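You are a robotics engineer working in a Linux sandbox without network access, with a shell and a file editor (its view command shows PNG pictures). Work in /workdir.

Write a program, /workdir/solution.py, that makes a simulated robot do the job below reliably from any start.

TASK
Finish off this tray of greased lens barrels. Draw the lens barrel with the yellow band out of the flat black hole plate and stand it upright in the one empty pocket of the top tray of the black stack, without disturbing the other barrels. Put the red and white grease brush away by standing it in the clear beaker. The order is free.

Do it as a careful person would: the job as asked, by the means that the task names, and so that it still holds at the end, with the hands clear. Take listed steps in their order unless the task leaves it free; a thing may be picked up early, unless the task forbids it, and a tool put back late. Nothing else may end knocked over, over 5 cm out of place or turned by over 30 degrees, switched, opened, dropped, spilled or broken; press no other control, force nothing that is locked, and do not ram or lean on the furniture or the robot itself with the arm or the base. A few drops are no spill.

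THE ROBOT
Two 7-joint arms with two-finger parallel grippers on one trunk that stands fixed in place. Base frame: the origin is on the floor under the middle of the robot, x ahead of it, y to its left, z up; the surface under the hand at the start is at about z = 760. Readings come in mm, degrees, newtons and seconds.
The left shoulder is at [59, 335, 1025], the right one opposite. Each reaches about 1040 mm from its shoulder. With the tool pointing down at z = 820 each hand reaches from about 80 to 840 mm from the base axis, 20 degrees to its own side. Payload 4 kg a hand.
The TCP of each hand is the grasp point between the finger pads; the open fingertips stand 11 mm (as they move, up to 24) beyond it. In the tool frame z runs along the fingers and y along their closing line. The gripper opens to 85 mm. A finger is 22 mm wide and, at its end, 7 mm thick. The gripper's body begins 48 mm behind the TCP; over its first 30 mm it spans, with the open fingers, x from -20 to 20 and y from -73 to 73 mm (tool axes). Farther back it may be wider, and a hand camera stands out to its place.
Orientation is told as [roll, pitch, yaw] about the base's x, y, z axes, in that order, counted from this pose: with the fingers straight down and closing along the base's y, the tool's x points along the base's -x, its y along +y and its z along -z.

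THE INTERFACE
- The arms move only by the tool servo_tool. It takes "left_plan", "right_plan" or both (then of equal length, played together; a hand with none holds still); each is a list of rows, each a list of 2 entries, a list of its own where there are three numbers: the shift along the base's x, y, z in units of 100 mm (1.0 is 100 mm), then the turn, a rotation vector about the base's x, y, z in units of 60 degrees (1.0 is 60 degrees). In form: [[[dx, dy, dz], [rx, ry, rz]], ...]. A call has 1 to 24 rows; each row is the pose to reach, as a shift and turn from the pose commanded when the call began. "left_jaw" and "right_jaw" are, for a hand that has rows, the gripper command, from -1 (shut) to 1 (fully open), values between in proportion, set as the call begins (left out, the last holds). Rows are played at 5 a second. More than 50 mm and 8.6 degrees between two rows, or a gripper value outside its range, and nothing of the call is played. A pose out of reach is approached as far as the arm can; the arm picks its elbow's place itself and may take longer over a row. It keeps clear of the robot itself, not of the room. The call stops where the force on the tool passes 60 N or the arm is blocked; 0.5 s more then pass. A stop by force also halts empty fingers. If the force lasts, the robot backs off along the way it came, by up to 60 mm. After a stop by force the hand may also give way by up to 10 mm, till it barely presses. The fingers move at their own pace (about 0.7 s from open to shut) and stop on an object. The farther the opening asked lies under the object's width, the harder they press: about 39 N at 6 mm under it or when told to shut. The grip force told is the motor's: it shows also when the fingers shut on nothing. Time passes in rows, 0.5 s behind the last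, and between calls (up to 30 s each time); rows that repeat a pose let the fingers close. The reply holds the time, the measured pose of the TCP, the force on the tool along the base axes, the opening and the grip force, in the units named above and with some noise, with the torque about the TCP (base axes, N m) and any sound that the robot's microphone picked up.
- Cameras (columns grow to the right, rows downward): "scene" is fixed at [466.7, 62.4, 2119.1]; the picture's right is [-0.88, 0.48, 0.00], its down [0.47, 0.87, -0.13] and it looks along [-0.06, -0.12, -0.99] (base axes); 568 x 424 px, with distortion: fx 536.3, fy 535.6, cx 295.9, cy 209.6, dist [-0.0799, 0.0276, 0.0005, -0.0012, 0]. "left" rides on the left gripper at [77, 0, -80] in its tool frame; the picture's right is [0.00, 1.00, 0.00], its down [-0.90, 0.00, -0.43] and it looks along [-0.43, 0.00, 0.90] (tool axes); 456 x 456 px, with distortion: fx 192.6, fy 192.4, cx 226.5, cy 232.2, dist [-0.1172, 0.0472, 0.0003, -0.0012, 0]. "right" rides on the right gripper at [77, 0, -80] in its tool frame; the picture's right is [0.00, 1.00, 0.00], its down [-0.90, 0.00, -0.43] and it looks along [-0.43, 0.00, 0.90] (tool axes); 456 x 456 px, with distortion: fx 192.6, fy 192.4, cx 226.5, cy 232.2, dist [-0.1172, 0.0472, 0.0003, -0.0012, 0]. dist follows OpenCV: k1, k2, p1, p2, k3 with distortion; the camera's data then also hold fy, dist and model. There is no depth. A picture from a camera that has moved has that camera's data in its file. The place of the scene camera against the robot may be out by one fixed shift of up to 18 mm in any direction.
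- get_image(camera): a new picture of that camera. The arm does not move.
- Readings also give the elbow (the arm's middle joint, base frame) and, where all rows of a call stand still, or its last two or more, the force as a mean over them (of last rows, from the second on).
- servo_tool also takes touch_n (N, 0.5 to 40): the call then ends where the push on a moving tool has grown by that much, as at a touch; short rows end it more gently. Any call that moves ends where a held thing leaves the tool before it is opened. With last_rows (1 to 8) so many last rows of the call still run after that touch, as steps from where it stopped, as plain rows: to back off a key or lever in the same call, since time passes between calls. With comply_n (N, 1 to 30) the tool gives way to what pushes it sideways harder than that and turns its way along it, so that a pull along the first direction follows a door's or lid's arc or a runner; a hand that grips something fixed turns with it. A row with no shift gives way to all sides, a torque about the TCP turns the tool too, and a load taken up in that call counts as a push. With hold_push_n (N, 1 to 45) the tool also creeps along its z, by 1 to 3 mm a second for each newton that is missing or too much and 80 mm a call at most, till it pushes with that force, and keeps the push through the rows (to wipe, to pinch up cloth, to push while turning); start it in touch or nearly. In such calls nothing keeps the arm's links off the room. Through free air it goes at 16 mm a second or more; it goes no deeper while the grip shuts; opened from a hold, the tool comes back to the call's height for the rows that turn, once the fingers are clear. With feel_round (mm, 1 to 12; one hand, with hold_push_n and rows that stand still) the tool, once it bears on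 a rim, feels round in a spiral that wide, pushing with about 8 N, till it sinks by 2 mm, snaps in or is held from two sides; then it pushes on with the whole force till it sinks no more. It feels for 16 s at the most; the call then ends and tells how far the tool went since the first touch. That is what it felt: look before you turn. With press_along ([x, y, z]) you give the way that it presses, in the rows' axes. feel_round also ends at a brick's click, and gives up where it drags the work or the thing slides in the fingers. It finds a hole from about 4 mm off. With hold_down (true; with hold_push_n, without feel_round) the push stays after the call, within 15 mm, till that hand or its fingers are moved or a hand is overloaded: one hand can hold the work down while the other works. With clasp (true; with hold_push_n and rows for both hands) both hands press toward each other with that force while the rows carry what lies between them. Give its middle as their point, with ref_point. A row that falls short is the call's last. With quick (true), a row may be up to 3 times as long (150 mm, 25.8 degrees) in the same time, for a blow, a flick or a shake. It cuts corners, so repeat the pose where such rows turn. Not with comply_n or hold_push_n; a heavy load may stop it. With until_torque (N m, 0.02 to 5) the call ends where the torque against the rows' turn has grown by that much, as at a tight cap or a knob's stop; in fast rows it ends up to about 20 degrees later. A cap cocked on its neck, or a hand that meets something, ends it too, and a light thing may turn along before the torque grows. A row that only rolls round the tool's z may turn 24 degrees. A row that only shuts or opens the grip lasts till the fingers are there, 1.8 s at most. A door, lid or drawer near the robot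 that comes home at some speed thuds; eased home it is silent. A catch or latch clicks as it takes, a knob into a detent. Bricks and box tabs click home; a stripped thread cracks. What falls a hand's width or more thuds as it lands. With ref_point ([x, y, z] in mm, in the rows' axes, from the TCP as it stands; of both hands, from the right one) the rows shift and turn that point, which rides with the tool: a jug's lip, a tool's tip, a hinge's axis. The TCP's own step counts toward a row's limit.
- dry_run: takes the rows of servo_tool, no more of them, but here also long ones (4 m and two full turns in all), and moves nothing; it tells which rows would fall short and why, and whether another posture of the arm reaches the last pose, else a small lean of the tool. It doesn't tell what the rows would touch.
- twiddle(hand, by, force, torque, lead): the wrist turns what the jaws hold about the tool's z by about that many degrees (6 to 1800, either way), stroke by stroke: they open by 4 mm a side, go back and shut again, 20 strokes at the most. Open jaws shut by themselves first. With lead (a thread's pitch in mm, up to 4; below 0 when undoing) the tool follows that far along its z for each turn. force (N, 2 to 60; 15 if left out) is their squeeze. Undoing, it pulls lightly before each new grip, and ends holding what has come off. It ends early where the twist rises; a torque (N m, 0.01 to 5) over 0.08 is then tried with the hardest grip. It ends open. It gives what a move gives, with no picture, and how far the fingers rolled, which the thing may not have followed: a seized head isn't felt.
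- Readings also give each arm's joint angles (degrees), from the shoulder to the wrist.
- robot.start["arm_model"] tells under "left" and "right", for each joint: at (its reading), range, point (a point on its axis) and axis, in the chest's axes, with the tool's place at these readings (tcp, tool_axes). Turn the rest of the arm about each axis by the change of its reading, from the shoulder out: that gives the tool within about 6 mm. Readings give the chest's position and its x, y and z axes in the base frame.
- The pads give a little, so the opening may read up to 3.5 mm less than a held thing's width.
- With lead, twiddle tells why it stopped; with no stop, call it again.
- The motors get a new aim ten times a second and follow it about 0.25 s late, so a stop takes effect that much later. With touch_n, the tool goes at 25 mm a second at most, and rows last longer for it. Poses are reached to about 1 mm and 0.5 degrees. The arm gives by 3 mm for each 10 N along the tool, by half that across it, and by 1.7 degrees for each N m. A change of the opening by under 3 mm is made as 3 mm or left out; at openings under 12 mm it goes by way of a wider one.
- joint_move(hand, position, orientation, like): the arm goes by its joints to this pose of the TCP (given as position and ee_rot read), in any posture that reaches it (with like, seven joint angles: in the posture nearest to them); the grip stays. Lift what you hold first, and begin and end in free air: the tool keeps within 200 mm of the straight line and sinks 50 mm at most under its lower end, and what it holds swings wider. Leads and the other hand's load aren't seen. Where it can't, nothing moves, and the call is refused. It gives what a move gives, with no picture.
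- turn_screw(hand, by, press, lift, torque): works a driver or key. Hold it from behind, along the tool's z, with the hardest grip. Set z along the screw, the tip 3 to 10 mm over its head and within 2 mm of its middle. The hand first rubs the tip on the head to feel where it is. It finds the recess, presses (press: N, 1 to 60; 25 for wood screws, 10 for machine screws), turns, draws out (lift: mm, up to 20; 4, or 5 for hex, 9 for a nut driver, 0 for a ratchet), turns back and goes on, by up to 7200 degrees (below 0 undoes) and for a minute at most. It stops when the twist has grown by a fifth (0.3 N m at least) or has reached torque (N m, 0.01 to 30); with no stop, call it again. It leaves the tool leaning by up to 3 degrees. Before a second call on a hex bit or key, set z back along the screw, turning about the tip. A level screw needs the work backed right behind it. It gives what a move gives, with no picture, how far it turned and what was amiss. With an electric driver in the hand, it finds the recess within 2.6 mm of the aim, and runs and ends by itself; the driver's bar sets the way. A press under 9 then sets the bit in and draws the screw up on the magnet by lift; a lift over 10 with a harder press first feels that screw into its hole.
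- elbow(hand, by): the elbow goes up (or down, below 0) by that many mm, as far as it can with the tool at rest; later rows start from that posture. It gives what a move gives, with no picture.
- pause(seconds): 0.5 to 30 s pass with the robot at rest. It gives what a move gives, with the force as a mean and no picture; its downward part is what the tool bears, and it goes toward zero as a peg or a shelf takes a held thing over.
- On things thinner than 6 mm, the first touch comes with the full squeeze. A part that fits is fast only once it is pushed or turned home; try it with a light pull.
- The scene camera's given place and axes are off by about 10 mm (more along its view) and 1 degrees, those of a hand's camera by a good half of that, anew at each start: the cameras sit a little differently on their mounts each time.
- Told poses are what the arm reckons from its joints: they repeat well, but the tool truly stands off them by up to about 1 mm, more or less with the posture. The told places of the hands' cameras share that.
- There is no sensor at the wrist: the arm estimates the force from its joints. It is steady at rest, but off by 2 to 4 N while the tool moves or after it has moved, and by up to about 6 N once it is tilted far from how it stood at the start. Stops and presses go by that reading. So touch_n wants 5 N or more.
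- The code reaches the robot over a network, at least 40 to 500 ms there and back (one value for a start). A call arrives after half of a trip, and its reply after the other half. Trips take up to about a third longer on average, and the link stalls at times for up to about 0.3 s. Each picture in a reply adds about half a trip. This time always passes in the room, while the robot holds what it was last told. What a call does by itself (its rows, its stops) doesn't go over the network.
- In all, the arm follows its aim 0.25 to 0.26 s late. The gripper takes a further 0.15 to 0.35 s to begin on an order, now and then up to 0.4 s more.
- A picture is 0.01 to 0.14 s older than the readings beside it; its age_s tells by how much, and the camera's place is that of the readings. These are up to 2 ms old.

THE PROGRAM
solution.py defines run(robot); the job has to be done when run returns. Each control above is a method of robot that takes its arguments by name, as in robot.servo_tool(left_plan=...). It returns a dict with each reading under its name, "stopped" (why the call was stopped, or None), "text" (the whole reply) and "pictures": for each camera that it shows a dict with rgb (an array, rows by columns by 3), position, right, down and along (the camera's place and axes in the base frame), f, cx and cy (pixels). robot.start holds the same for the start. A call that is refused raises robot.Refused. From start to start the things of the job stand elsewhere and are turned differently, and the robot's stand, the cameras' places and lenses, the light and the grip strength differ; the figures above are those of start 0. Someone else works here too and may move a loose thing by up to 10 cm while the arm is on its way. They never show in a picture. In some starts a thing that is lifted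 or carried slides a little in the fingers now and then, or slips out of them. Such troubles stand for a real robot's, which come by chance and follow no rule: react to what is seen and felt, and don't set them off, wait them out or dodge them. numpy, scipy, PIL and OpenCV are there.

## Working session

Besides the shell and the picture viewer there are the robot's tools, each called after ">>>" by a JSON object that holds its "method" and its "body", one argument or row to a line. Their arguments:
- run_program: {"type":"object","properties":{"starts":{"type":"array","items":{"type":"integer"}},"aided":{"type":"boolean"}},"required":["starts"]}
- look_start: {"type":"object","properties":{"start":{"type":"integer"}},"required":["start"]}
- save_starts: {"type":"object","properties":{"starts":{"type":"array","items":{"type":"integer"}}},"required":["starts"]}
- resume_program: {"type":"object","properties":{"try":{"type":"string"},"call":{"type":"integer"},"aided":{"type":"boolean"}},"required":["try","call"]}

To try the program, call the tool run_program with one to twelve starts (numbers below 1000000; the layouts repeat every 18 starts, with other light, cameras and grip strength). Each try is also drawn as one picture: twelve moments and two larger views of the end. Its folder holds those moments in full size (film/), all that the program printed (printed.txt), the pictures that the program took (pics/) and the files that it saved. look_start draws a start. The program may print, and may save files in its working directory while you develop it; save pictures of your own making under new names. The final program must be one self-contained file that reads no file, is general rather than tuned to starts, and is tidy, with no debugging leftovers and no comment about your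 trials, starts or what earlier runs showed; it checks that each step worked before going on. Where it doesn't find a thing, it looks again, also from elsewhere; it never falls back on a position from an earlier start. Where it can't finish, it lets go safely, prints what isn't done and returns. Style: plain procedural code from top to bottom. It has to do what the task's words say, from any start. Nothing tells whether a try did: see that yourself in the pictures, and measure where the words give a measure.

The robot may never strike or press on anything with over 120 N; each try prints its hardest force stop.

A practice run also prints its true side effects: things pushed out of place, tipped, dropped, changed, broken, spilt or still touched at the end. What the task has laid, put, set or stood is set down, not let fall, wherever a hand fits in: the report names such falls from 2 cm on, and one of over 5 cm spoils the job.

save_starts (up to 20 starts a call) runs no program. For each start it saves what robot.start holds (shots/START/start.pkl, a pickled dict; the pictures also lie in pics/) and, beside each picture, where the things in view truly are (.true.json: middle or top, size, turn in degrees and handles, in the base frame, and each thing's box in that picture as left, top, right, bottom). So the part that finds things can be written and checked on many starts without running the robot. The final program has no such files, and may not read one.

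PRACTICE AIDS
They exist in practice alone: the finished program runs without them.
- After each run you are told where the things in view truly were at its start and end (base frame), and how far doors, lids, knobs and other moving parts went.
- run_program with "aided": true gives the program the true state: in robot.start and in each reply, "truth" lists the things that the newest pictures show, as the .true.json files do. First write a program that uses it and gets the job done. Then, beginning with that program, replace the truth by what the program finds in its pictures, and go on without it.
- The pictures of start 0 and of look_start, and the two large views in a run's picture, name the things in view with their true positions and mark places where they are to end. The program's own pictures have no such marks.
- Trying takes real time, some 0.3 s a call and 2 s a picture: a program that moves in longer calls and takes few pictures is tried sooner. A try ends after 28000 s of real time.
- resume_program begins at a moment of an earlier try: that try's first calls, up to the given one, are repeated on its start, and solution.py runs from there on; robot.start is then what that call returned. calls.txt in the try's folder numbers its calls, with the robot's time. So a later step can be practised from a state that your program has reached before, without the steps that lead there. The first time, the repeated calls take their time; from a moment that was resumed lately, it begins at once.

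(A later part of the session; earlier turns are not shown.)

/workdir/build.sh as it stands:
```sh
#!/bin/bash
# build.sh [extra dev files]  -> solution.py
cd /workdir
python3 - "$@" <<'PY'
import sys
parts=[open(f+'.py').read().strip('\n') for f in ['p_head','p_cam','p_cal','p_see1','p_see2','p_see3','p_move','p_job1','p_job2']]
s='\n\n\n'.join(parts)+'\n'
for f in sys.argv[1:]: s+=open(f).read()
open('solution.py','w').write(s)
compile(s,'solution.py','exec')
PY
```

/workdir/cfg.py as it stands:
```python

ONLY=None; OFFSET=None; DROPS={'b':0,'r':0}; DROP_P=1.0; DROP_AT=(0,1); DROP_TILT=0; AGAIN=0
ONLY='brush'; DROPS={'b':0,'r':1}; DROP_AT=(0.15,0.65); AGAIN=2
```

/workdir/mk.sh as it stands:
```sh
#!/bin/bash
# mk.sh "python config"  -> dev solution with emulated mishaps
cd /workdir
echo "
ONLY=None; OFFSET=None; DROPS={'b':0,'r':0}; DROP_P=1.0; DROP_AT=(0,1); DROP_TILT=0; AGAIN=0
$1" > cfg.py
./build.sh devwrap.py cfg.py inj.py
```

>>> {"method": "run_program", "body": {
  "starts": [0,1,3,5,7,10,12,16],
  "aided": true
}}

```text
start 0: the program ran to its end; ended at 120 s after 50 calls; force stops 0; side effects: none; picture: runs/032_start0/film.png
truly, at the start (base frame, mm): sample lens barrel middle [434.0, 44.0, 790.0], turned -90.0 degrees; front right pocket top [438.0, 167.0, 854.0], turned -77.0 degrees; grease brush middle [384.0, -211.0, 764.0], turned 65.0 degrees; beaker top [700.0, -170.0, 764.0], turned -90.0 degrees; lens barrel middle [428.0, 211.0, 872.0], turned -90.0 degrees; lens barrel middle [483.0, 178.0, 872.0], turned -90.0 degrees; lens barrel middle [473.0, 222.0, 872.0], turned -90.0 degrees; lens barrel middle [418.0, 255.0, 872.0], turned -90.0 degrees; lens barrel middle [463.0, 265.0, 872.0], turned -90.0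 degrees; lens barrel middle [528.0, 188.0, 872.0], turned -90.0 degrees; lens barrel middle [518.0, 232.0, 872.0], turned -90.0 degrees; lens barrel middle [408.0, 299.0, 872.0], turned -90.0 degrees; lens barrel middle [508.0, 276.0, 872.0], turned -90.0 degrees; lens barrel middle [453.0, 309.0, 872.0], turned -90.0 degrees; top blister tray middle [512.0, 253.0, 862.0], turned -77.0 degrees; greased lens barrel middle [572.0, 198.0, 872.0], turned -137.0 degrees
truly, at the end (base frame, mm): sample lens barrel middle [434.0, 44.0, 790.0], turned -90.0 degrees; front right pocket top [438.0, 167.0, 854.0], turned -77.0 degrees; grease brush middle [722.0, -155.0, 854.0], turned 32.0 degrees; beaker top [700.0, -170.0, 764.0], turned -90.0 degrees; lens barrel middle [453.0, 309.0, 872.0], turned -90.0 degrees; lens barrel middle [498.0, 320.0, 872.0], turned -90.0 degrees; lens barrel middle [408.0, 299.0, 872.0], turned -90.0 degrees; greased lens barrel middle [542.0, 330.0, 872.0], turned -136.0 degrees; lens barrel middle [463.0, 265.0, 872.0], turned -90.0 degrees; lens barrel middle [508.0, 276.0, 872.0], turned -90.0 degrees; lens barrel middle [418.0, 255.0, 872.0], turned -90.0 degrees; greased lens barrel middle [587.0, 340.0, 872.0], turned 154.0 degrees; greased lens barrel middle [552.0, 286.0, 872.0], turned -128.0 degrees; top blister tray middle [512.0, 253.0, 862.0], turned -77.0 degrees; lens barrel middle [473.0, 222.0, 872.0], turned -90.0 degrees; greased lens barrel middle [597.0, 296.0, 872.0], turned -67.0 degrees
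73 brush [ 392. -198.  765.] 65 0 [122, 0, 1, True] [ 0. -0. 20.]
84 drop at [ 689. -173.  933.] -> [ 722. -155.  854.] 32.0 62
84 ['lower_brush'] emulated: the held thing left the tool
t 120 pics 18 takes 0/1 pokes 0

start 1: the program ran to its end; ended at 165 s after 79 calls; force stops 0; side effects: none; picture: runs/032_start1/film.png
truly, at the start (base frame, mm): sample lens barrel middle [484.0, 44.0, 790.0], turned -90.0 degrees; front right pocket top [488.0, 167.0, 854.0], turned -77.0 degrees; grease brush middle [434.0, -211.0, 764.0], turned 65.0 degrees; beaker top [750.0, -170.0, 764.0], turned -90.0 degrees; lens barrel middle [478.0, 211.0, 872.0], turned -90.0 degrees; lens barrel middle [468.0, 255.0, 872.0], turned -90.0 degrees; lens barrel middle [533.0, 178.0, 872.0], turned -90.0 degrees; lens barrel middle [523.0, 222.0, 872.0], turned -90.0 degrees; lens barrel middle [513.0, 265.0, 872.0], turned -90.0 degrees; lens barrel middle [458.0, 299.0, 872.0], turned -90.0 degrees; lens barrel middle [578.0, 188.0, 872.0], turned -90.0 degrees; lens barrel middle [568.0, 232.0, 872.0], turned -90.0 degrees; lens barrel middle [503.0, 309.0, 872.0], turned -90.0 degrees; lens barrel middle [558.0, 276.0, 872.0], turned -90.0 degrees; top blister tray middle [562.0, 253.0, 862.0], turned -77.0 degrees; lens barrel middle [548.0, 320.0, 872.0], turned -90.0 degrees
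truly, at the end (base frame, mm): sample lens barrel middle [484.0, 44.0, 790.0], turned -90.0 degrees; front right pocket top [488.0, 167.0, 854.0], turned -77.0 degrees; grease brush middle [773.0, -157.0, 855.0], turned 23.0 degrees; beaker top [749.0, -170.0, 764.0], turned -90.0 degrees; lens barrel middle [458.0, 299.0, 872.0], turned -90.0 degrees; lens barrel middle [503.0, 309.0, 872.0], turned -90.0 degrees; lens barrel middle [548.0, 320.0, 872.0], turned -90.0 degrees; lens barrel middle [468.0, 255.0, 872.0], turned -90.0 degrees; lens barrel middle [513.0, 265.0, 872.0], turned -90.0 degrees; lens barrel middle [558.0, 276.0, 872.0], turned -90.0 degrees; greased lens barrel middle [602.0, 286.0, 872.0], turned -128.0 degrees; lens barrel middle [478.0, 211.0, 872.0], turned -90.0 degrees; lens barrel middle [523.0, 222.0, 872.0], turned -90.0 degrees; top blister tray middle [562.0, 253.0, 862.0], turned -77.0 degrees; lens barrel middle [568.0, 232.0, 872.0], turned -90.0 degrees; black mesh dust cover middle [462.0, -371.0, 794.0], its own corners [[397.0, -328.0, 762.0], [358.0, -426.0, 763.0], [556.0, -470.0, 765.0], [554.0, -278.0, 762.0]], 65% lying open
67 brush [ 439. -196.  766.] 65 0 [122, 0, 1, True] [ 0. -0. 19.]
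76 drop at [ 742. -169.  979.] -> [ 797. -148.  877.] 24.0 39
76 ['lower_brush'] emulated: the held thing left the tool
120 brush [ 807. -141.  886.] 24 38 [122, 0, 1, True] [-0.  0. 14.]
t 165 pics 27 takes 0/2 pokes 0

start 3: the program ran to its end; ended at 104 s after 90 calls; force stops 0; side effects: none; picture: runs/032_start3/film.png
truly, at the start (base frame, mm): sample lens barrel middle [484.0, 44.0, 790.0], turned -90.0 degrees; front right pocket top [488.0, 167.0, 854.0], turned -77.0 degrees; grease brush middle [434.0, -211.0, 764.0], turned 65.0 degrees; beaker top [803.0, -165.0, 764.0], turned 170.0 degrees; lens barrel middle [478.0, 211.0, 872.0], turned -90.0 degrees; lens barrel middle [533.0, 178.0, 872.0], turned -90.0 degrees; lens barrel middle [523.0, 222.0, 872.0], turned -90.0 degrees; lens barrel middle [468.0, 255.0, 872.0], turned -90.0 degrees; lens barrel middle [578.0, 188.0, 872.0], turned -90.0 degrees; lens barrel middle [513.0, 265.0, 872.0], turned -90.0 degrees; lens barrel middle [568.0, 232.0, 872.0], turned -90.0 degrees; lens barrel middle [458.0, 299.0, 872.0], turned -90.0 degrees; top blister tray middle [562.0, 253.0, 862.0], turned -77.0 degrees; greased lens barrel middle [622.0, 198.0, 872.0], turned -137.0 degrees; lens barrel middle [558.0, 276.0, 872.0], turned -90.0 degrees; lens barrel middle [503.0, 309.0, 872.0], turned -90.0 degrees
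truly, at the end (base frame, mm): sample lens barrel middle [484.0, 44.0, 790.0], turned -90.0 degrees; front right pocket top [488.0, 167.0, 854.0], turned -77.0 degrees; grease brush middle [845.0, -18.0, 764.0], turned -83.0 degrees; beaker top [803.0, -165.0, 764.0], turned 170.0 degrees; lens barrel middle [458.0, 299.0, 872.0], turned -90.0 degrees; lens barrel middle [503.0, 309.0, 872.0], turned -90.0 degrees; lens barrel middle [548.0, 320.0, 872.0], turned -90.0 degrees; lens barrel middle [468.0, 255.0, 872.0], turned -90.0 degrees; lens barrel middle [513.0, 265.0, 872.0], turned -90.0 degrees; greased lens barrel middle [592.0, 330.0, 872.0], turned -136.0 degrees; lens barrel middle [558.0, 276.0, 872.0], turned -90.0 degrees; greased lens barrel middle [602.0, 286.0, 872.0], turned -128.0 degrees; lens barrel middle [478.0, 211.0, 872.0], turned -90.0 degrees; lens barrel middle [523.0, 222.0, 872.0], turned -90.0 degrees; greased lens barrel middle [637.0, 340.0, 872.0], turned 154.0 degrees; top blister tray middle [562.0, 253.0, 862.0], turned -77.0 degrees
61 brush [ 441. -197.  765.] 65 0 [122, 0, 1, True] [-1.  0. 21.]
70 drop at [ 797. -166.  981.] -> [845. -18. 764.] -83.0 180
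70 ['lower_brush'] emulated: the held thing left the tool
Not done: the brush is not in the beaker; it lies where the hand can't take it.
t 99 pics 21 takes 0/1 pokes 0

start 5: the program ran to its end; ended at 230 s after 112 calls; force stops 0; side effects: none; picture: runs/032_start5/film.png
truly, at the start (base frame, mm): sample lens barrel middle [584.0, 94.0, 790.0], turned -90.0 degrees; front right pocket top [588.0, 217.0, 854.0], turned -77.0 degrees; grease brush middle [534.0, -161.0, 764.0], turned 65.0 degrees; beaker top [850.0, -120.0, 764.0], turned -90.0 degrees; lens barrel middle [578.0, 261.0, 872.0], turned -90.0 degrees; lens barrel middle [568.0, 305.0, 872.0], turned -90.0 degrees; lens barrel middle [558.0, 349.0, 872.0], turned -90.0 degrees; lens barrel middle [623.0, 272.0, 872.0], turned -90.0 degrees; lens barrel middle [633.0, 228.0, 872.0], turned -90.0 degrees; lens barrel middle [613.0, 315.0, 872.0], turned -90.0 degrees; folded white wipe middle [507.0, -91.0, 765.0], its own corners [[511.0, -29.0, 761.0], [504.0, -29.0, 762.0], [500.0, -31.0, 763.0], [511.0, -33.0, 764.0]], 28% lying open; lens barrel middle [603.0, 359.0, 872.0], turned -90.0 degrees; black mesh dust cover middle [562.0, -321.0, 794.0], its own corners [[497.0, -278.0, 762.0], [458.0, -376.0, 763.0], [656.0, -420.0, 765.0], [654.0, -228.0, 762.0]], 65% lying open; lens barrel middle [668.0, 282.0, 872.0], turned -90.0 degrees; lens barrel middle [534.0, 128.0, 790.0], turned -150.0 degrees; lens barrel middle [678.0, 238.0, 872.0], turned -90.0 degrees
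truly, at the end (base frame, mm): sample lens barrel middle [584.0, 94.0, 790.0], turned -90.0 degrees; front right pocket top [588.0, 217.0, 854.0], turned -77.0 degrees; grease brush middle [873.0, -107.0, 854.0], turned 26.0 degrees; beaker top [850.0, -120.0, 764.0], turned -90.0 degrees; lens barrel middle [558.0, 349.0, 872.0], turned -90.0 degrees; lens barrel middle [568.0, 305.0, 872.0], turned -90.0 degrees; lens barrel middle [603.0, 359.0, 872.0], turned -90.0 degrees; lens barrel middle [613.0, 315.0, 872.0], turned -90.0 degrees; lens barrel middle [578.0, 261.0, 872.0], turned -90.0 degrees; lens barrel middle [648.0, 370.0, 872.0], turned -90.0 degrees; clear tray cover middle [569.0, -559.0, 858.0], turned -100.0 degrees; lens barrel middle [623.0, 272.0, 872.0], turned -90.0 degrees; clear tray cover middle [569.0, -559.0, 850.0], turned -100.0 degrees; lens barrel middle [658.0, 326.0, 872.0], turned -90.0 degrees; clear tray cover middle [569.0, -559.0, 841.0], turned -100.0 degrees; clear tray cover middle [569.0, -558.0, 833.0], turned -100.0 degrees
truly, parts that move: loupe case lid turns from 0 (shut) to 100 (open) degrees: -0 at the start, -0 to -0 on the way, -0 at the end
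69 brush [ 541. -147.  765.] 65 0 [122, 0, 1, True] [-0.  0. 20.]
77 drop at [ 796. -135. 1000.] -> [ 802. -132.  764.] 71.0 45
77 ['lower_brush'] emulated: the held thing left the tool
123 brush [ 807. -117.  764.] 71 -1 [70, 22, 1, False] [48. -1. 43.]
186 brush [ 541. -148.  765.] 65 0 [122, 0, 1, True] [-1.  0. 20.]
t 230 pics 36 takes 0/3 pokes 0

start 7: the program ran to its end; ended at 251 s after 145 calls; force stops 0; side effects: none; picture: runs/032_start7/film.png
truly, at the start (base frame, mm): sample lens barrel middle [534.0, 94.0, 790.0], turned -90.0 degrees; front right pocket top [538.0, 217.0, 854.0], turned -77.0 degrees; grease brush middle [484.0, -161.0, 764.0], turned 65.0 degrees; beaker top [873.0, -122.0, 764.0], turned -147.0 degrees; lens barrel middle [528.0, 261.0, 872.0], turned -90.0 degrees; lens barrel middle [518.0, 305.0, 872.0], turned -90.0 degrees; lens barrel middle [583.0, 228.0, 872.0], turned -90.0 degrees; lens barrel middle [573.0, 272.0, 872.0], turned -90.0 degrees; lens barrel middle [508.0, 349.0, 872.0], turned -90.0 degrees; lens barrel middle [563.0, 315.0, 872.0], turned -90.0 degrees; lens barrel middle [484.0, 128.0, 790.0], turned -150.0 degrees; lens barrel middle [628.0, 238.0, 872.0], turned -90.0 degrees; lens barrel middle [618.0, 282.0, 872.0], turned -90.0 degrees; lens barrel middle [553.0, 359.0, 872.0], turned -90.0 degrees; top blister tray middle [612.0, 303.0, 862.0], turned -77.0 degrees; lens barrel middle [608.0, 326.0, 872.0], turned -90.0 degrees
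truly, at the end (base frame, mm): sample lens barrel middle [534.0, 94.0, 790.0], turned -90.0 degrees; front right pocket top [538.0, 217.0, 854.0], turned -77.0 degrees; grease brush middle [897.0, -106.0, 853.0], turned 23.0 degrees; beaker top [873.0, -122.0, 764.0], turned -147.0 degrees; lens barrel middle [508.0, 349.0, 872.0], turned -90.0 degrees; lens barrel middle [553.0, 359.0, 872.0], turned -90.0 degrees; lens barrel middle [518.0, 305.0, 872.0], turned -90.0 degrees; lens barrel middle [563.0, 315.0, 872.0], turned -90.0 degrees; lens barrel middle [598.0, 370.0, 872.0], turned -90.0 degrees; lens barrel middle [528.0, 261.0, 872.0], turned -90.0 degrees; lens barrel middle [608.0, 326.0, 872.0], turned -90.0 degrees; lens barrel middle [573.0, 272.0, 872.0], turned -90.0 degrees; clear tray cover middle [519.0, -559.0, 858.0], turned -100.0 degrees; greased lens barrel middle [642.0, 380.0, 872.0], turned -136.0 degrees; clear tray cover middle [519.0, -559.0, 850.0], turned -100.0 degrees; top blister tray middle [612.0, 303.0, 862.0], turned -77.0 degrees
truly, parts that move: bench scale tare button slides from 0 (shut) to 2 (open) mm: -0 at the start, -0 to -0 on the way, -0 at the end; loupe case lid turns from 0 (shut) to 100 (open) degrees: -0 at the start, -0 to -0 on the way, -0 at the end
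60 brush [ 492. -146.  764.] 65 0 [122, 0, 1, True] [-0. -1. 21.]
69 drop at [ 867. -123. 1000.] -> [819. -59. 764.] 23.0 136
69 ['lower_brush'] emulated: the held thing left the tool
109 brush [835. -52. 763.] 23 -1 [70, 22, 1, False] [48.  0. 43.]
111 ['stand_brush'] stopped in row 5 (right hand): the held thing left the tool; the commanded pose 
154 brush [818. -60. 764.] 22 -1 [105, 22, 1, False] [15.  0. 30.]
211 brush [ 492. -145.  764.] 65 0 [122, 0, 1, True] [-0.  0. 21.]
t 251 pics 44 takes 0/4 pokes 0

start 10: the program ran to its end; ended at 96 s after 50 calls; force stops 0; side effects: none; picture: runs/032_start10/film.png
truly, at the start (base frame, mm): sample lens barrel middle [484.0, 44.0, 790.0], turned -90.0 degrees; front right pocket top [488.0, 167.0, 854.0], turned -77.0 degrees; grease brush middle [434.0, -211.0, 764.0], turned 65.0 degrees; beaker top [750.0, -170.0, 764.0], turned -90.0 degrees; lens barrel middle [478.0, 211.0, 872.0], turned -90.0 degrees; lens barrel middle [533.0, 178.0, 872.0], turned -90.0 degrees; lens barrel middle [468.0, 255.0, 872.0], turned -90.0 degrees; lens barrel middle [523.0, 222.0, 872.0], turned -90.0 degrees; lens barrel middle [513.0, 266.0, 872.0], turned -90.0 degrees; lens barrel middle [578.0, 188.0, 872.0], turned -90.0 degrees; lens barrel middle [458.0, 299.0, 872.0], turned -90.0 degrees; lens barrel middle [568.0, 232.0, 872.0], turned -90.0 degrees; lens barrel middle [503.0, 309.0, 872.0], turned -90.0 degrees; lens barrel middle [558.0, 276.0, 872.0], turned -90.0 degrees; top blister tray middle [562.0, 254.0, 862.0], turned -77.0 degrees; greased lens barrel middle [622.0, 198.0, 872.0], turned -137.0 degrees
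truly, at the end (base frame, mm): sample lens barrel middle [484.0, 44.0, 790.0], turned -90.0 degrees; front right pocket top [488.0, 167.0, 854.0], turned -77.0 degrees; grease brush middle [773.0, -157.0, 854.0], turned 29.0 degrees; beaker top [750.0, -170.0, 764.0], turned -90.0 degrees; lens barrel middle [458.0, 299.0, 872.0], turned -90.0 degrees; lens barrel middle [503.0, 309.0, 872.0], turned -90.0 degrees; lens barrel middle [548.0, 320.0, 872.0], turned -90.0 degrees; lens barrel middle [468.0, 255.0, 872.0], turned -90.0 degrees; lens barrel middle [513.0, 266.0, 872.0], turned -90.0 degrees; greased lens barrel middle [592.0, 330.0, 872.0], turned -136.0 degrees; lens barrel middle [558.0, 276.0, 872.0], turned -90.0 degrees; greased lens barrel middle [602.0, 286.0, 872.0], turned -128.0 degrees; lens barrel middle [478.0, 211.0, 872.0], turned -90.0 degrees; lens barrel middle [523.0, 222.0, 872.0], turned -90.0 degrees; top blister tray middle [562.0, 254.0, 862.0], turned -77.0 degrees; lens barrel middle [568.0, 232.0, 872.0], turned -90.0 degrees
58 brush [ 440. -196.  765.] 65 0 [122, 0, 1, True] [-1. -0. 21.]
67 drop at [ 739. -171.  933.] -> [ 773. -157.  854.] 29.0 58
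67 ['lower_brush'] emulated: the held thing left the tool
t 96 pics 18 takes 0/1 pokes 0

start 12: the program ran to its end; ended at 178 s after 79 calls; force stops 0; side effects: none; picture: runs/032_start12/film.png
truly, at the start (base frame, mm): sample lens barrel middle [534.0, 44.0, 790.0], turned -90.0 degrees; front right pocket top [538.0, 167.0, 854.0], turned -77.0 degrees; grease brush middle [484.0, -211.0, 764.0], turned 65.0 degrees; beaker top [858.0, -118.0, 764.0], turned -77.0 degrees; lens barrel middle [528.0, 211.0, 872.0], turned -90.0 degrees; lens barrel middle [583.0, 178.0, 872.0], turned -90.0 degrees; lens barrel middle [518.0, 255.0, 872.0], turned -90.0 degrees; lens barrel middle [573.0, 222.0, 872.0], turned -90.0 degrees; folded white wipe middle [457.0, -141.0, 765.0], its own corners [[461.0, -79.0, 761.0], [454.0, -79.0, 762.0], [450.0, -81.0, 763.0], [461.0, -83.0, 764.0]], 28% lying open; lens barrel middle [563.0, 265.0, 872.0], turned -90.0 degrees; lens barrel middle [508.0, 299.0, 872.0], turned -90.0 degrees; lens barrel middle [628.0, 188.0, 872.0], turned -90.0 degrees; lens barrel middle [618.0, 232.0, 872.0], turned -90.0 degrees; lens barrel middle [553.0, 309.0, 872.0], turned -90.0 degrees; lens barrel middle [608.0, 276.0, 872.0], turned -90.0 degrees; top blister tray middle [612.0, 253.0, 862.0], turned -77.0 degrees
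truly, at the end (base frame, mm): sample lens barrel middle [534.0, 44.0, 790.0], turned -90.0 degrees; front right pocket top [538.0, 167.0, 854.0], turned -77.0 degrees; grease brush middle [879.0, -102.0, 855.0], turned 26.0 degrees; beaker top [858.0, -118.0, 764.0], turned -77.0 degrees; lens barrel middle [508.0, 299.0, 872.0], turned -90.0 degrees; lens barrel middle [553.0, 309.0, 872.0], turned -90.0 degrees; lens barrel middle [518.0, 255.0, 872.0], turned -90.0 degrees; lens barrel middle [598.0, 320.0, 872.0], turned -90.0 degrees; lens barrel middle [563.0, 265.0, 872.0], turned -90.0 degrees; lens barrel middle [608.0, 276.0, 872.0], turned -90.0 degrees; lens barrel middle [528.0, 211.0, 872.0], turned -90.0 degrees; greased lens barrel middle [642.0, 330.0, 872.0], turned -136.0 degrees; lens barrel middle [573.0, 222.0, 872.0], turned -90.0 degrees; black mesh dust cover middle [511.0, -372.0, 793.0], its own corners [[446.0, -329.0, 762.0], [409.0, -434.0, 762.0], [606.0, -470.0, 765.0], [605.0, -279.0, 762.0]], 66% lying open; top blister tray middle [612.0, 253.0, 862.0], turned -77.0 degrees; clear tray cover middle [519.0, -609.0, 858.0], turned -100.0 degrees
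truly, parts that move: bench scale tare button slides from 0 (shut) to 2 (open) mm: -0 at the start, -0 to -0 on the way, -0 at the end
74 brush [ 490. -195.  765.] 65 0 [122, 0, 1, True] [-1. -1. 20.]
84 drop at [ 852. -119.  980.] -> [681. -69. 778.] 35.0 125
84 ['lower_brush'] emulated: the held thing left the tool
132 brush [693. -57. 779.] 37 5 [122, 0, 1, True] [ 0.  0. 18.]
t 178 pics 27 takes 0/2 pokes 0

start 16: the program ran to its end; ended at 215 s after 108 calls; force stops 0; side effects: none; picture: runs/032_start16/film.png
truly, at the start (base frame, mm): sample lens barrel middle [484.0, 44.0, 790.0], turned -90.0 degrees; front right pocket top [488.0, 167.0, 854.0], turned -77.0 degrees; grease brush middle [434.0, -211.0, 764.0], turned 65.0 degrees; beaker top [763.0, -129.0, 764.0], turned -65.0 degrees; lens barrel middle [478.0, 211.0, 872.0], turned -90.0 degrees; lens barrel middle [533.0, 178.0, 872.0], turned -90.0 degrees; lens barrel middle [523.0, 222.0, 872.0], turned -90.0 degrees; lens barrel middle [468.0, 255.0, 872.0], turned -90.0 degrees; lens barrel middle [578.0, 188.0, 872.0], turned -90.0 degrees; lens barrel middle [513.0, 265.0, 872.0], turned -90.0 degrees; lens barrel middle [568.0, 232.0, 872.0], turned -90.0 degrees; lens barrel middle [458.0, 299.0, 872.0], turned -90.0 degrees; top blister tray middle [562.0, 253.0, 862.0], turned -77.0 degrees; lens barrel middle [558.0, 276.0, 872.0], turned -90.0 degrees; lens barrel middle [503.0, 309.0, 872.0], turned -90.0 degrees; greased lens barrel middle [622.0, 198.0, 872.0], turned -137.0 degrees
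truly, at the end (base frame, mm): sample lens barrel middle [484.0, 44.0, 790.0], turned -90.0 degrees; front right pocket top [488.0, 167.0, 854.0], turned -77.0 degrees; grease brush middle [786.0, -117.0, 854.0], turned 26.0 degrees; beaker top [763.0, -129.0, 764.0], turned -65.0 degrees; lens barrel middle [458.0, 299.0, 872.0], turned -90.0 degrees; lens barrel middle [503.0, 309.0, 872.0], turned -90.0 degrees; lens barrel middle [548.0, 320.0, 872.0], turned -90.0 degrees; lens barrel middle [468.0, 255.0, 872.0], turned -90.0 degrees; lens barrel middle [513.0, 265.0, 872.0], turned -90.0 degrees; greased lens barrel middle [592.0, 330.0, 872.0], turned -136.0 degrees; lens barrel middle [558.0, 276.0, 872.0], turned -90.0 degrees; greased lens barrel middle [602.0, 286.0, 872.0], turned -128.0 degrees; lens barrel middle [478.0, 211.0, 872.0], turned -90.0 degrees; lens barrel middle [523.0, 222.0, 872.0], turned -90.0 degrees; greased lens barrel middle [637.0, 340.0, 872.0], turned 154.0 degrees; top blister tray middle [562.0, 253.0, 862.0], turned -77.0 degrees
truly, parts that move: loupe case lid turns from 0 (shut) to 100 (open) degrees: -0 at the start, -0 to -0 on the way, -0 at the end
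62 brush [ 441. -198.  765.] 65 0 [122, 0, 1, True] [ 0. -0. 20.]
71 drop at [ 687. -153.  999.] -> [ 697. -124.  772.] 37.0 5
71 ['lower_brush'] emulated: the held thing left the tool
113 brush [ 711. -114.  773.] 37 0 [70, 0, 1, False] [52. -1. 14.]
172 brush [ 441. -197.  765.] 65 -0 [122, 0, 1, True] [-0. -0. 20.]
t 215 pics 36 takes 0/3 pokes 0
```

```bash
cd /workdir; for d in 032_start7 029_start10; do awk '/> take_brush/{c++} c==2' runs/$d/log.txt | sed -n 8,20p | cut -c1-170; echo; awk '/> take_brush/{c++} c==3' runs/$d/log.txt | sed -n 8,16p | cut -c1-170; echo; done; grep -B12 "DROP" runs/032_start3/log.txt | cut -c1-150; grep -A3 "DROP" runs/032_start3/log.txt | cut -c1-150
```

```text
 103.3  = fit_brush [[835.58, -52.02, 763.36], [0.92, 0.39, -0.01], 0.86]
 103.3  = shows_brush True
 107.2    r 17 [780.4 -75.7 786.2] [   0.    21.4 -156.9] gap 19.8 0.1 F [-1.2 -0.8  0.1] [ 23  62  12  56 -17  42  14] stopped in row 15 (right hand): the force on the t
 108.2    r 2 [780.4 -75.7 786.2] [   0.    21.4 -156.9] gap 19.8 0.0 F [-1.1 -0.8 -0.2] [ 23  62  12  56 -17  42  14]  
 109.4    r 1 [780.3 -75.6 786.4] [   0.    21.4 -156.8] gap 8.3 31.9 F [-0.9 -0.6 -0.8] [ 23  62  12  56 -17  42  14]  
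 109.4       T grease brush [819.0, -59.0, 764.0] 23.0 134
 109.4  = take_brush  [[47.55, 0.11, 43.38], [0.93, 0.0, 0.38]] cpu 0.12
 111.0    r 16 [743.  -90.6 915.2] [   0.1   21.7 -151.9] gap 0.0 25.8 F [ 1.  -0.1 -0.2] [ 22  48  10  61 -15  50  19] stopped in row 5 (right hand): the held thing left
 111.0       T grease brush [801.0, -68.0, 764.0] 21.0 136
 111.0 > let_go
 111.0  = let_go  None cpu 0.00
 112.4    r 4 [ 742.8  -90.3 1040.9] [   0.1   21.8 -151.9] gap 0.0 26.3 F [ 0.3 -1.3 -0.4] [ 22  45  11  45 -13  70  15]  
 119.4   J r [ 450.2 -400.  1099.9] [  0.2   0.1 -49.9] [-14  12  -5  84   1  85 140] 

 147.3  = fit_brush [[817.67, -61.4, 764.06], [0.93, 0.37, -0.02], 0.81]
 147.3  = shows_brush True
 151.3    r 17 [795.4 -70.8 786.2] [   0.2   20.7 -158.2] gap 19.8 0.1 F [ 0.2 -0.3  0.6] [ 24  65  14  49 -18  47  11] stopped in row 16 (right hand): the force on the t
 152.3    r 2 [794.4 -70.5 786.3] [   0.2   20.7 -158.3] gap 19.8 0.1 F [ 0.7 -0.8  0.3] [ 24  65  14  49 -18  47  11]  
 153.5    r 1 [794.3 -70.6 786.5] [  -0.2   20.9 -158.4] gap 8.3 31.7 F [-0.8 -1.2  0.5] [ 24  65  14  50 -18  46  12]  
 153.5       T grease brush [801.0, -68.0, 764.0] 22.0 132
 153.5  = take_brush  [[15.45, 0.16, 29.93], [0.93, -0.0, 0.38]] cpu 0.12
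 157.3    r 16 [ 481.  -168.2  807.2] [   0.3   22.3 -115.3] gap 8.3 31.7 F [-1.   0.1  1.9] [ -4  35 -17 119 -32  16  85]  
 157.3       T grease brush [484.0, -161.0, 785.0] 65.0 134

  98.2  = fit_brush [[797.4, -205.27, 763.26], [0.7, 0.71, -0.02], 0.66]
  98.2  = shows_brush True
 102.3    r 17 [ 736.9 -267.   784. ] [   0.2   -0.8 -134.4] gap 20.0 0.4 F [-1.  -0.2  1.9] [ 10  66  15  43 -14  72  46] stopped in row 17 (right hand): the force on th
 103.3    r 2 [ 737.2 -267.   784. ] [   0.2   -0.8 -134.4] gap 20.0 0.3 F [-0.7  0.   1. ] [ 10  66  15  43 -14  72  46]  
 104.5    r 1 [ 737.2 -267.   784.2] [   0.2   -0.8 -134.4] gap 8.4 24.6 F [ 0.  -0.2  1.1] [ 10  66  15  43 -14  72  46]  
 104.5       T grease brush [786.0, -218.0, 764.0] 46.0 136
 104.5  = take_brush  [[86.51, -0.25, 19.74], [1.0, 0.0, 0.01]] cpu 0.13
 105.8    r 16 [ 724.  -267.2  907.8] [   0.1   -0.7 -133.5] gap 0.0 19.9 F [-0.6 -0.4 -0.5] [ 10  58  14  38 -12  85  46] stopped in row 4 (right hand): the held thing l
 105.8       T grease brush [776.0, -225.0, 764.0] 46.0 180
 105.8 > let_go
 105.8  = let_go  None cpu 0.00
 107.3    r 4 [ 723.3 -267.5 1021.4] [   0.1   -0.6 -133.6] gap 0.0 19.3 F [-0.2  0.7  0.1] [  6  64  14   2 -13 114  41]  ['right hand out of reach, approached as far as
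 113.0   J r [ 449.9 -399.8 1100.5] [  0.2   0.  -49.9] [-12  11  -2  84   0  85 140] 

 138.1  = fit_brush [[787.1, -212.41, 763.06], [0.69, 0.73, -0.01], 0.65]
 138.1  = shows_brush True
 142.2    r 17 [ 727.1 -274.6  784.2] [   0.    -0.9 -133.7] gap 20.0 0.3 F [-0.1  0.7  2.1] [ 8 64  8 47 -7 70 45] stopped in row 17 (right hand): the force on the tool 
 143.1    r 2 [ 727.2 -274.6  784.2] [   0.    -0.9 -133.7] gap 20.0 0.2 F [-0.1  0.8  1.6] [ 8 64  8 47 -7 70 45]  
 144.3    r 1 [ 727.3 -274.6  784.3] [   0.    -0.9 -133.7] gap 8.4 24.7 F [0.4 0.7 1.1] [ 8 64  8 47 -7 70 45]  
 144.3       T grease brush [776.0, -225.0, 764.0] 46.0 179
 144.3  = take_brush  [[86.6, 0.27, 19.88], [1.0, -0.0, -0.0]] cpu 0.13
 148.3    r 16 [ 403.3 -275.2  809.5] [   0.     0.3 -115.3] gap 8.4 24.9 F [-3.3  0.5 -0.3] [ 10  28   2 124  -2  28  58]  
 148.3       T grease brush [433.0, -212.0, 784.0] 65.0 174

  58.4    r 17 [ 441.1 -197.3  785.1] [   0.1    0.3 -115.3] gap 20.0 0.1 F [ 1.1 -1.   0.4] [ 17  36  -3 114   3  30  43] stopped in row 16 (right ha
  59.4    r 2 [ 441.2 -197.2  785.1] [   0.1    0.3 -115.3] gap 20.0 0.1 F [ 0.9 -1.2  0.1] [ 17  36  -3 114   3  30  43]  
  60.6    r 1 [ 440.8 -197.2  785.5] [   0.     0.3 -115. ] gap 8.3 29.8 F [ 0.8 -1.6 -0.2] [ 17  36  -3 114   3  30  43]  
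  60.6  = take_brush  [[-0.58, 0.09, 20.84], [1.0, 0.0, 0.0]] cpu 0.14
  60.6 > carry_brush
  63.6    r 12 [ 631.  -205.1 1000.5] [   0.    31.9 -137.4] gap 8.3 29.9 F [1.2 0.1 0.8] [ -4  24  -8  93 -26  40  57]  
  63.6       T grease brush [629.0, -206.0, 975.0] 43.0 32
  63.6    pic 14 right carry_brush
  63.6  = measure_ring (854.0, 'light') [[803.56, -165.64, 854.0], 0.8] cpu 0.01
  63.6  = carry_brush  True cpu 0.03
  63.6 > lower_brush
  63.6       T grease brush [845.0, -18.0, 764.0] -83.0 180
  63.6    DROP 5 13
  63.6    DROP 5 13
  70.0    r 14 [ 796.7 -166.2  980.6] [   0.6   80.2 -156.4] gap 0.0 22.2 F [1.2 1.1 1.3] [-34  86 -85 103 -10 -45  92] emulated: the held thing left 
  70.0  = lower_brush  False cpu 0.01
  70.0 > let_go
```

```bash
cd /workdir && ./mk.sh "ONLY='barrel'; DROPS={'b':1,'r':0}; DROP_AT=(0.25,1.0); DROP_TILT=20"
```

```text
(no output)
```

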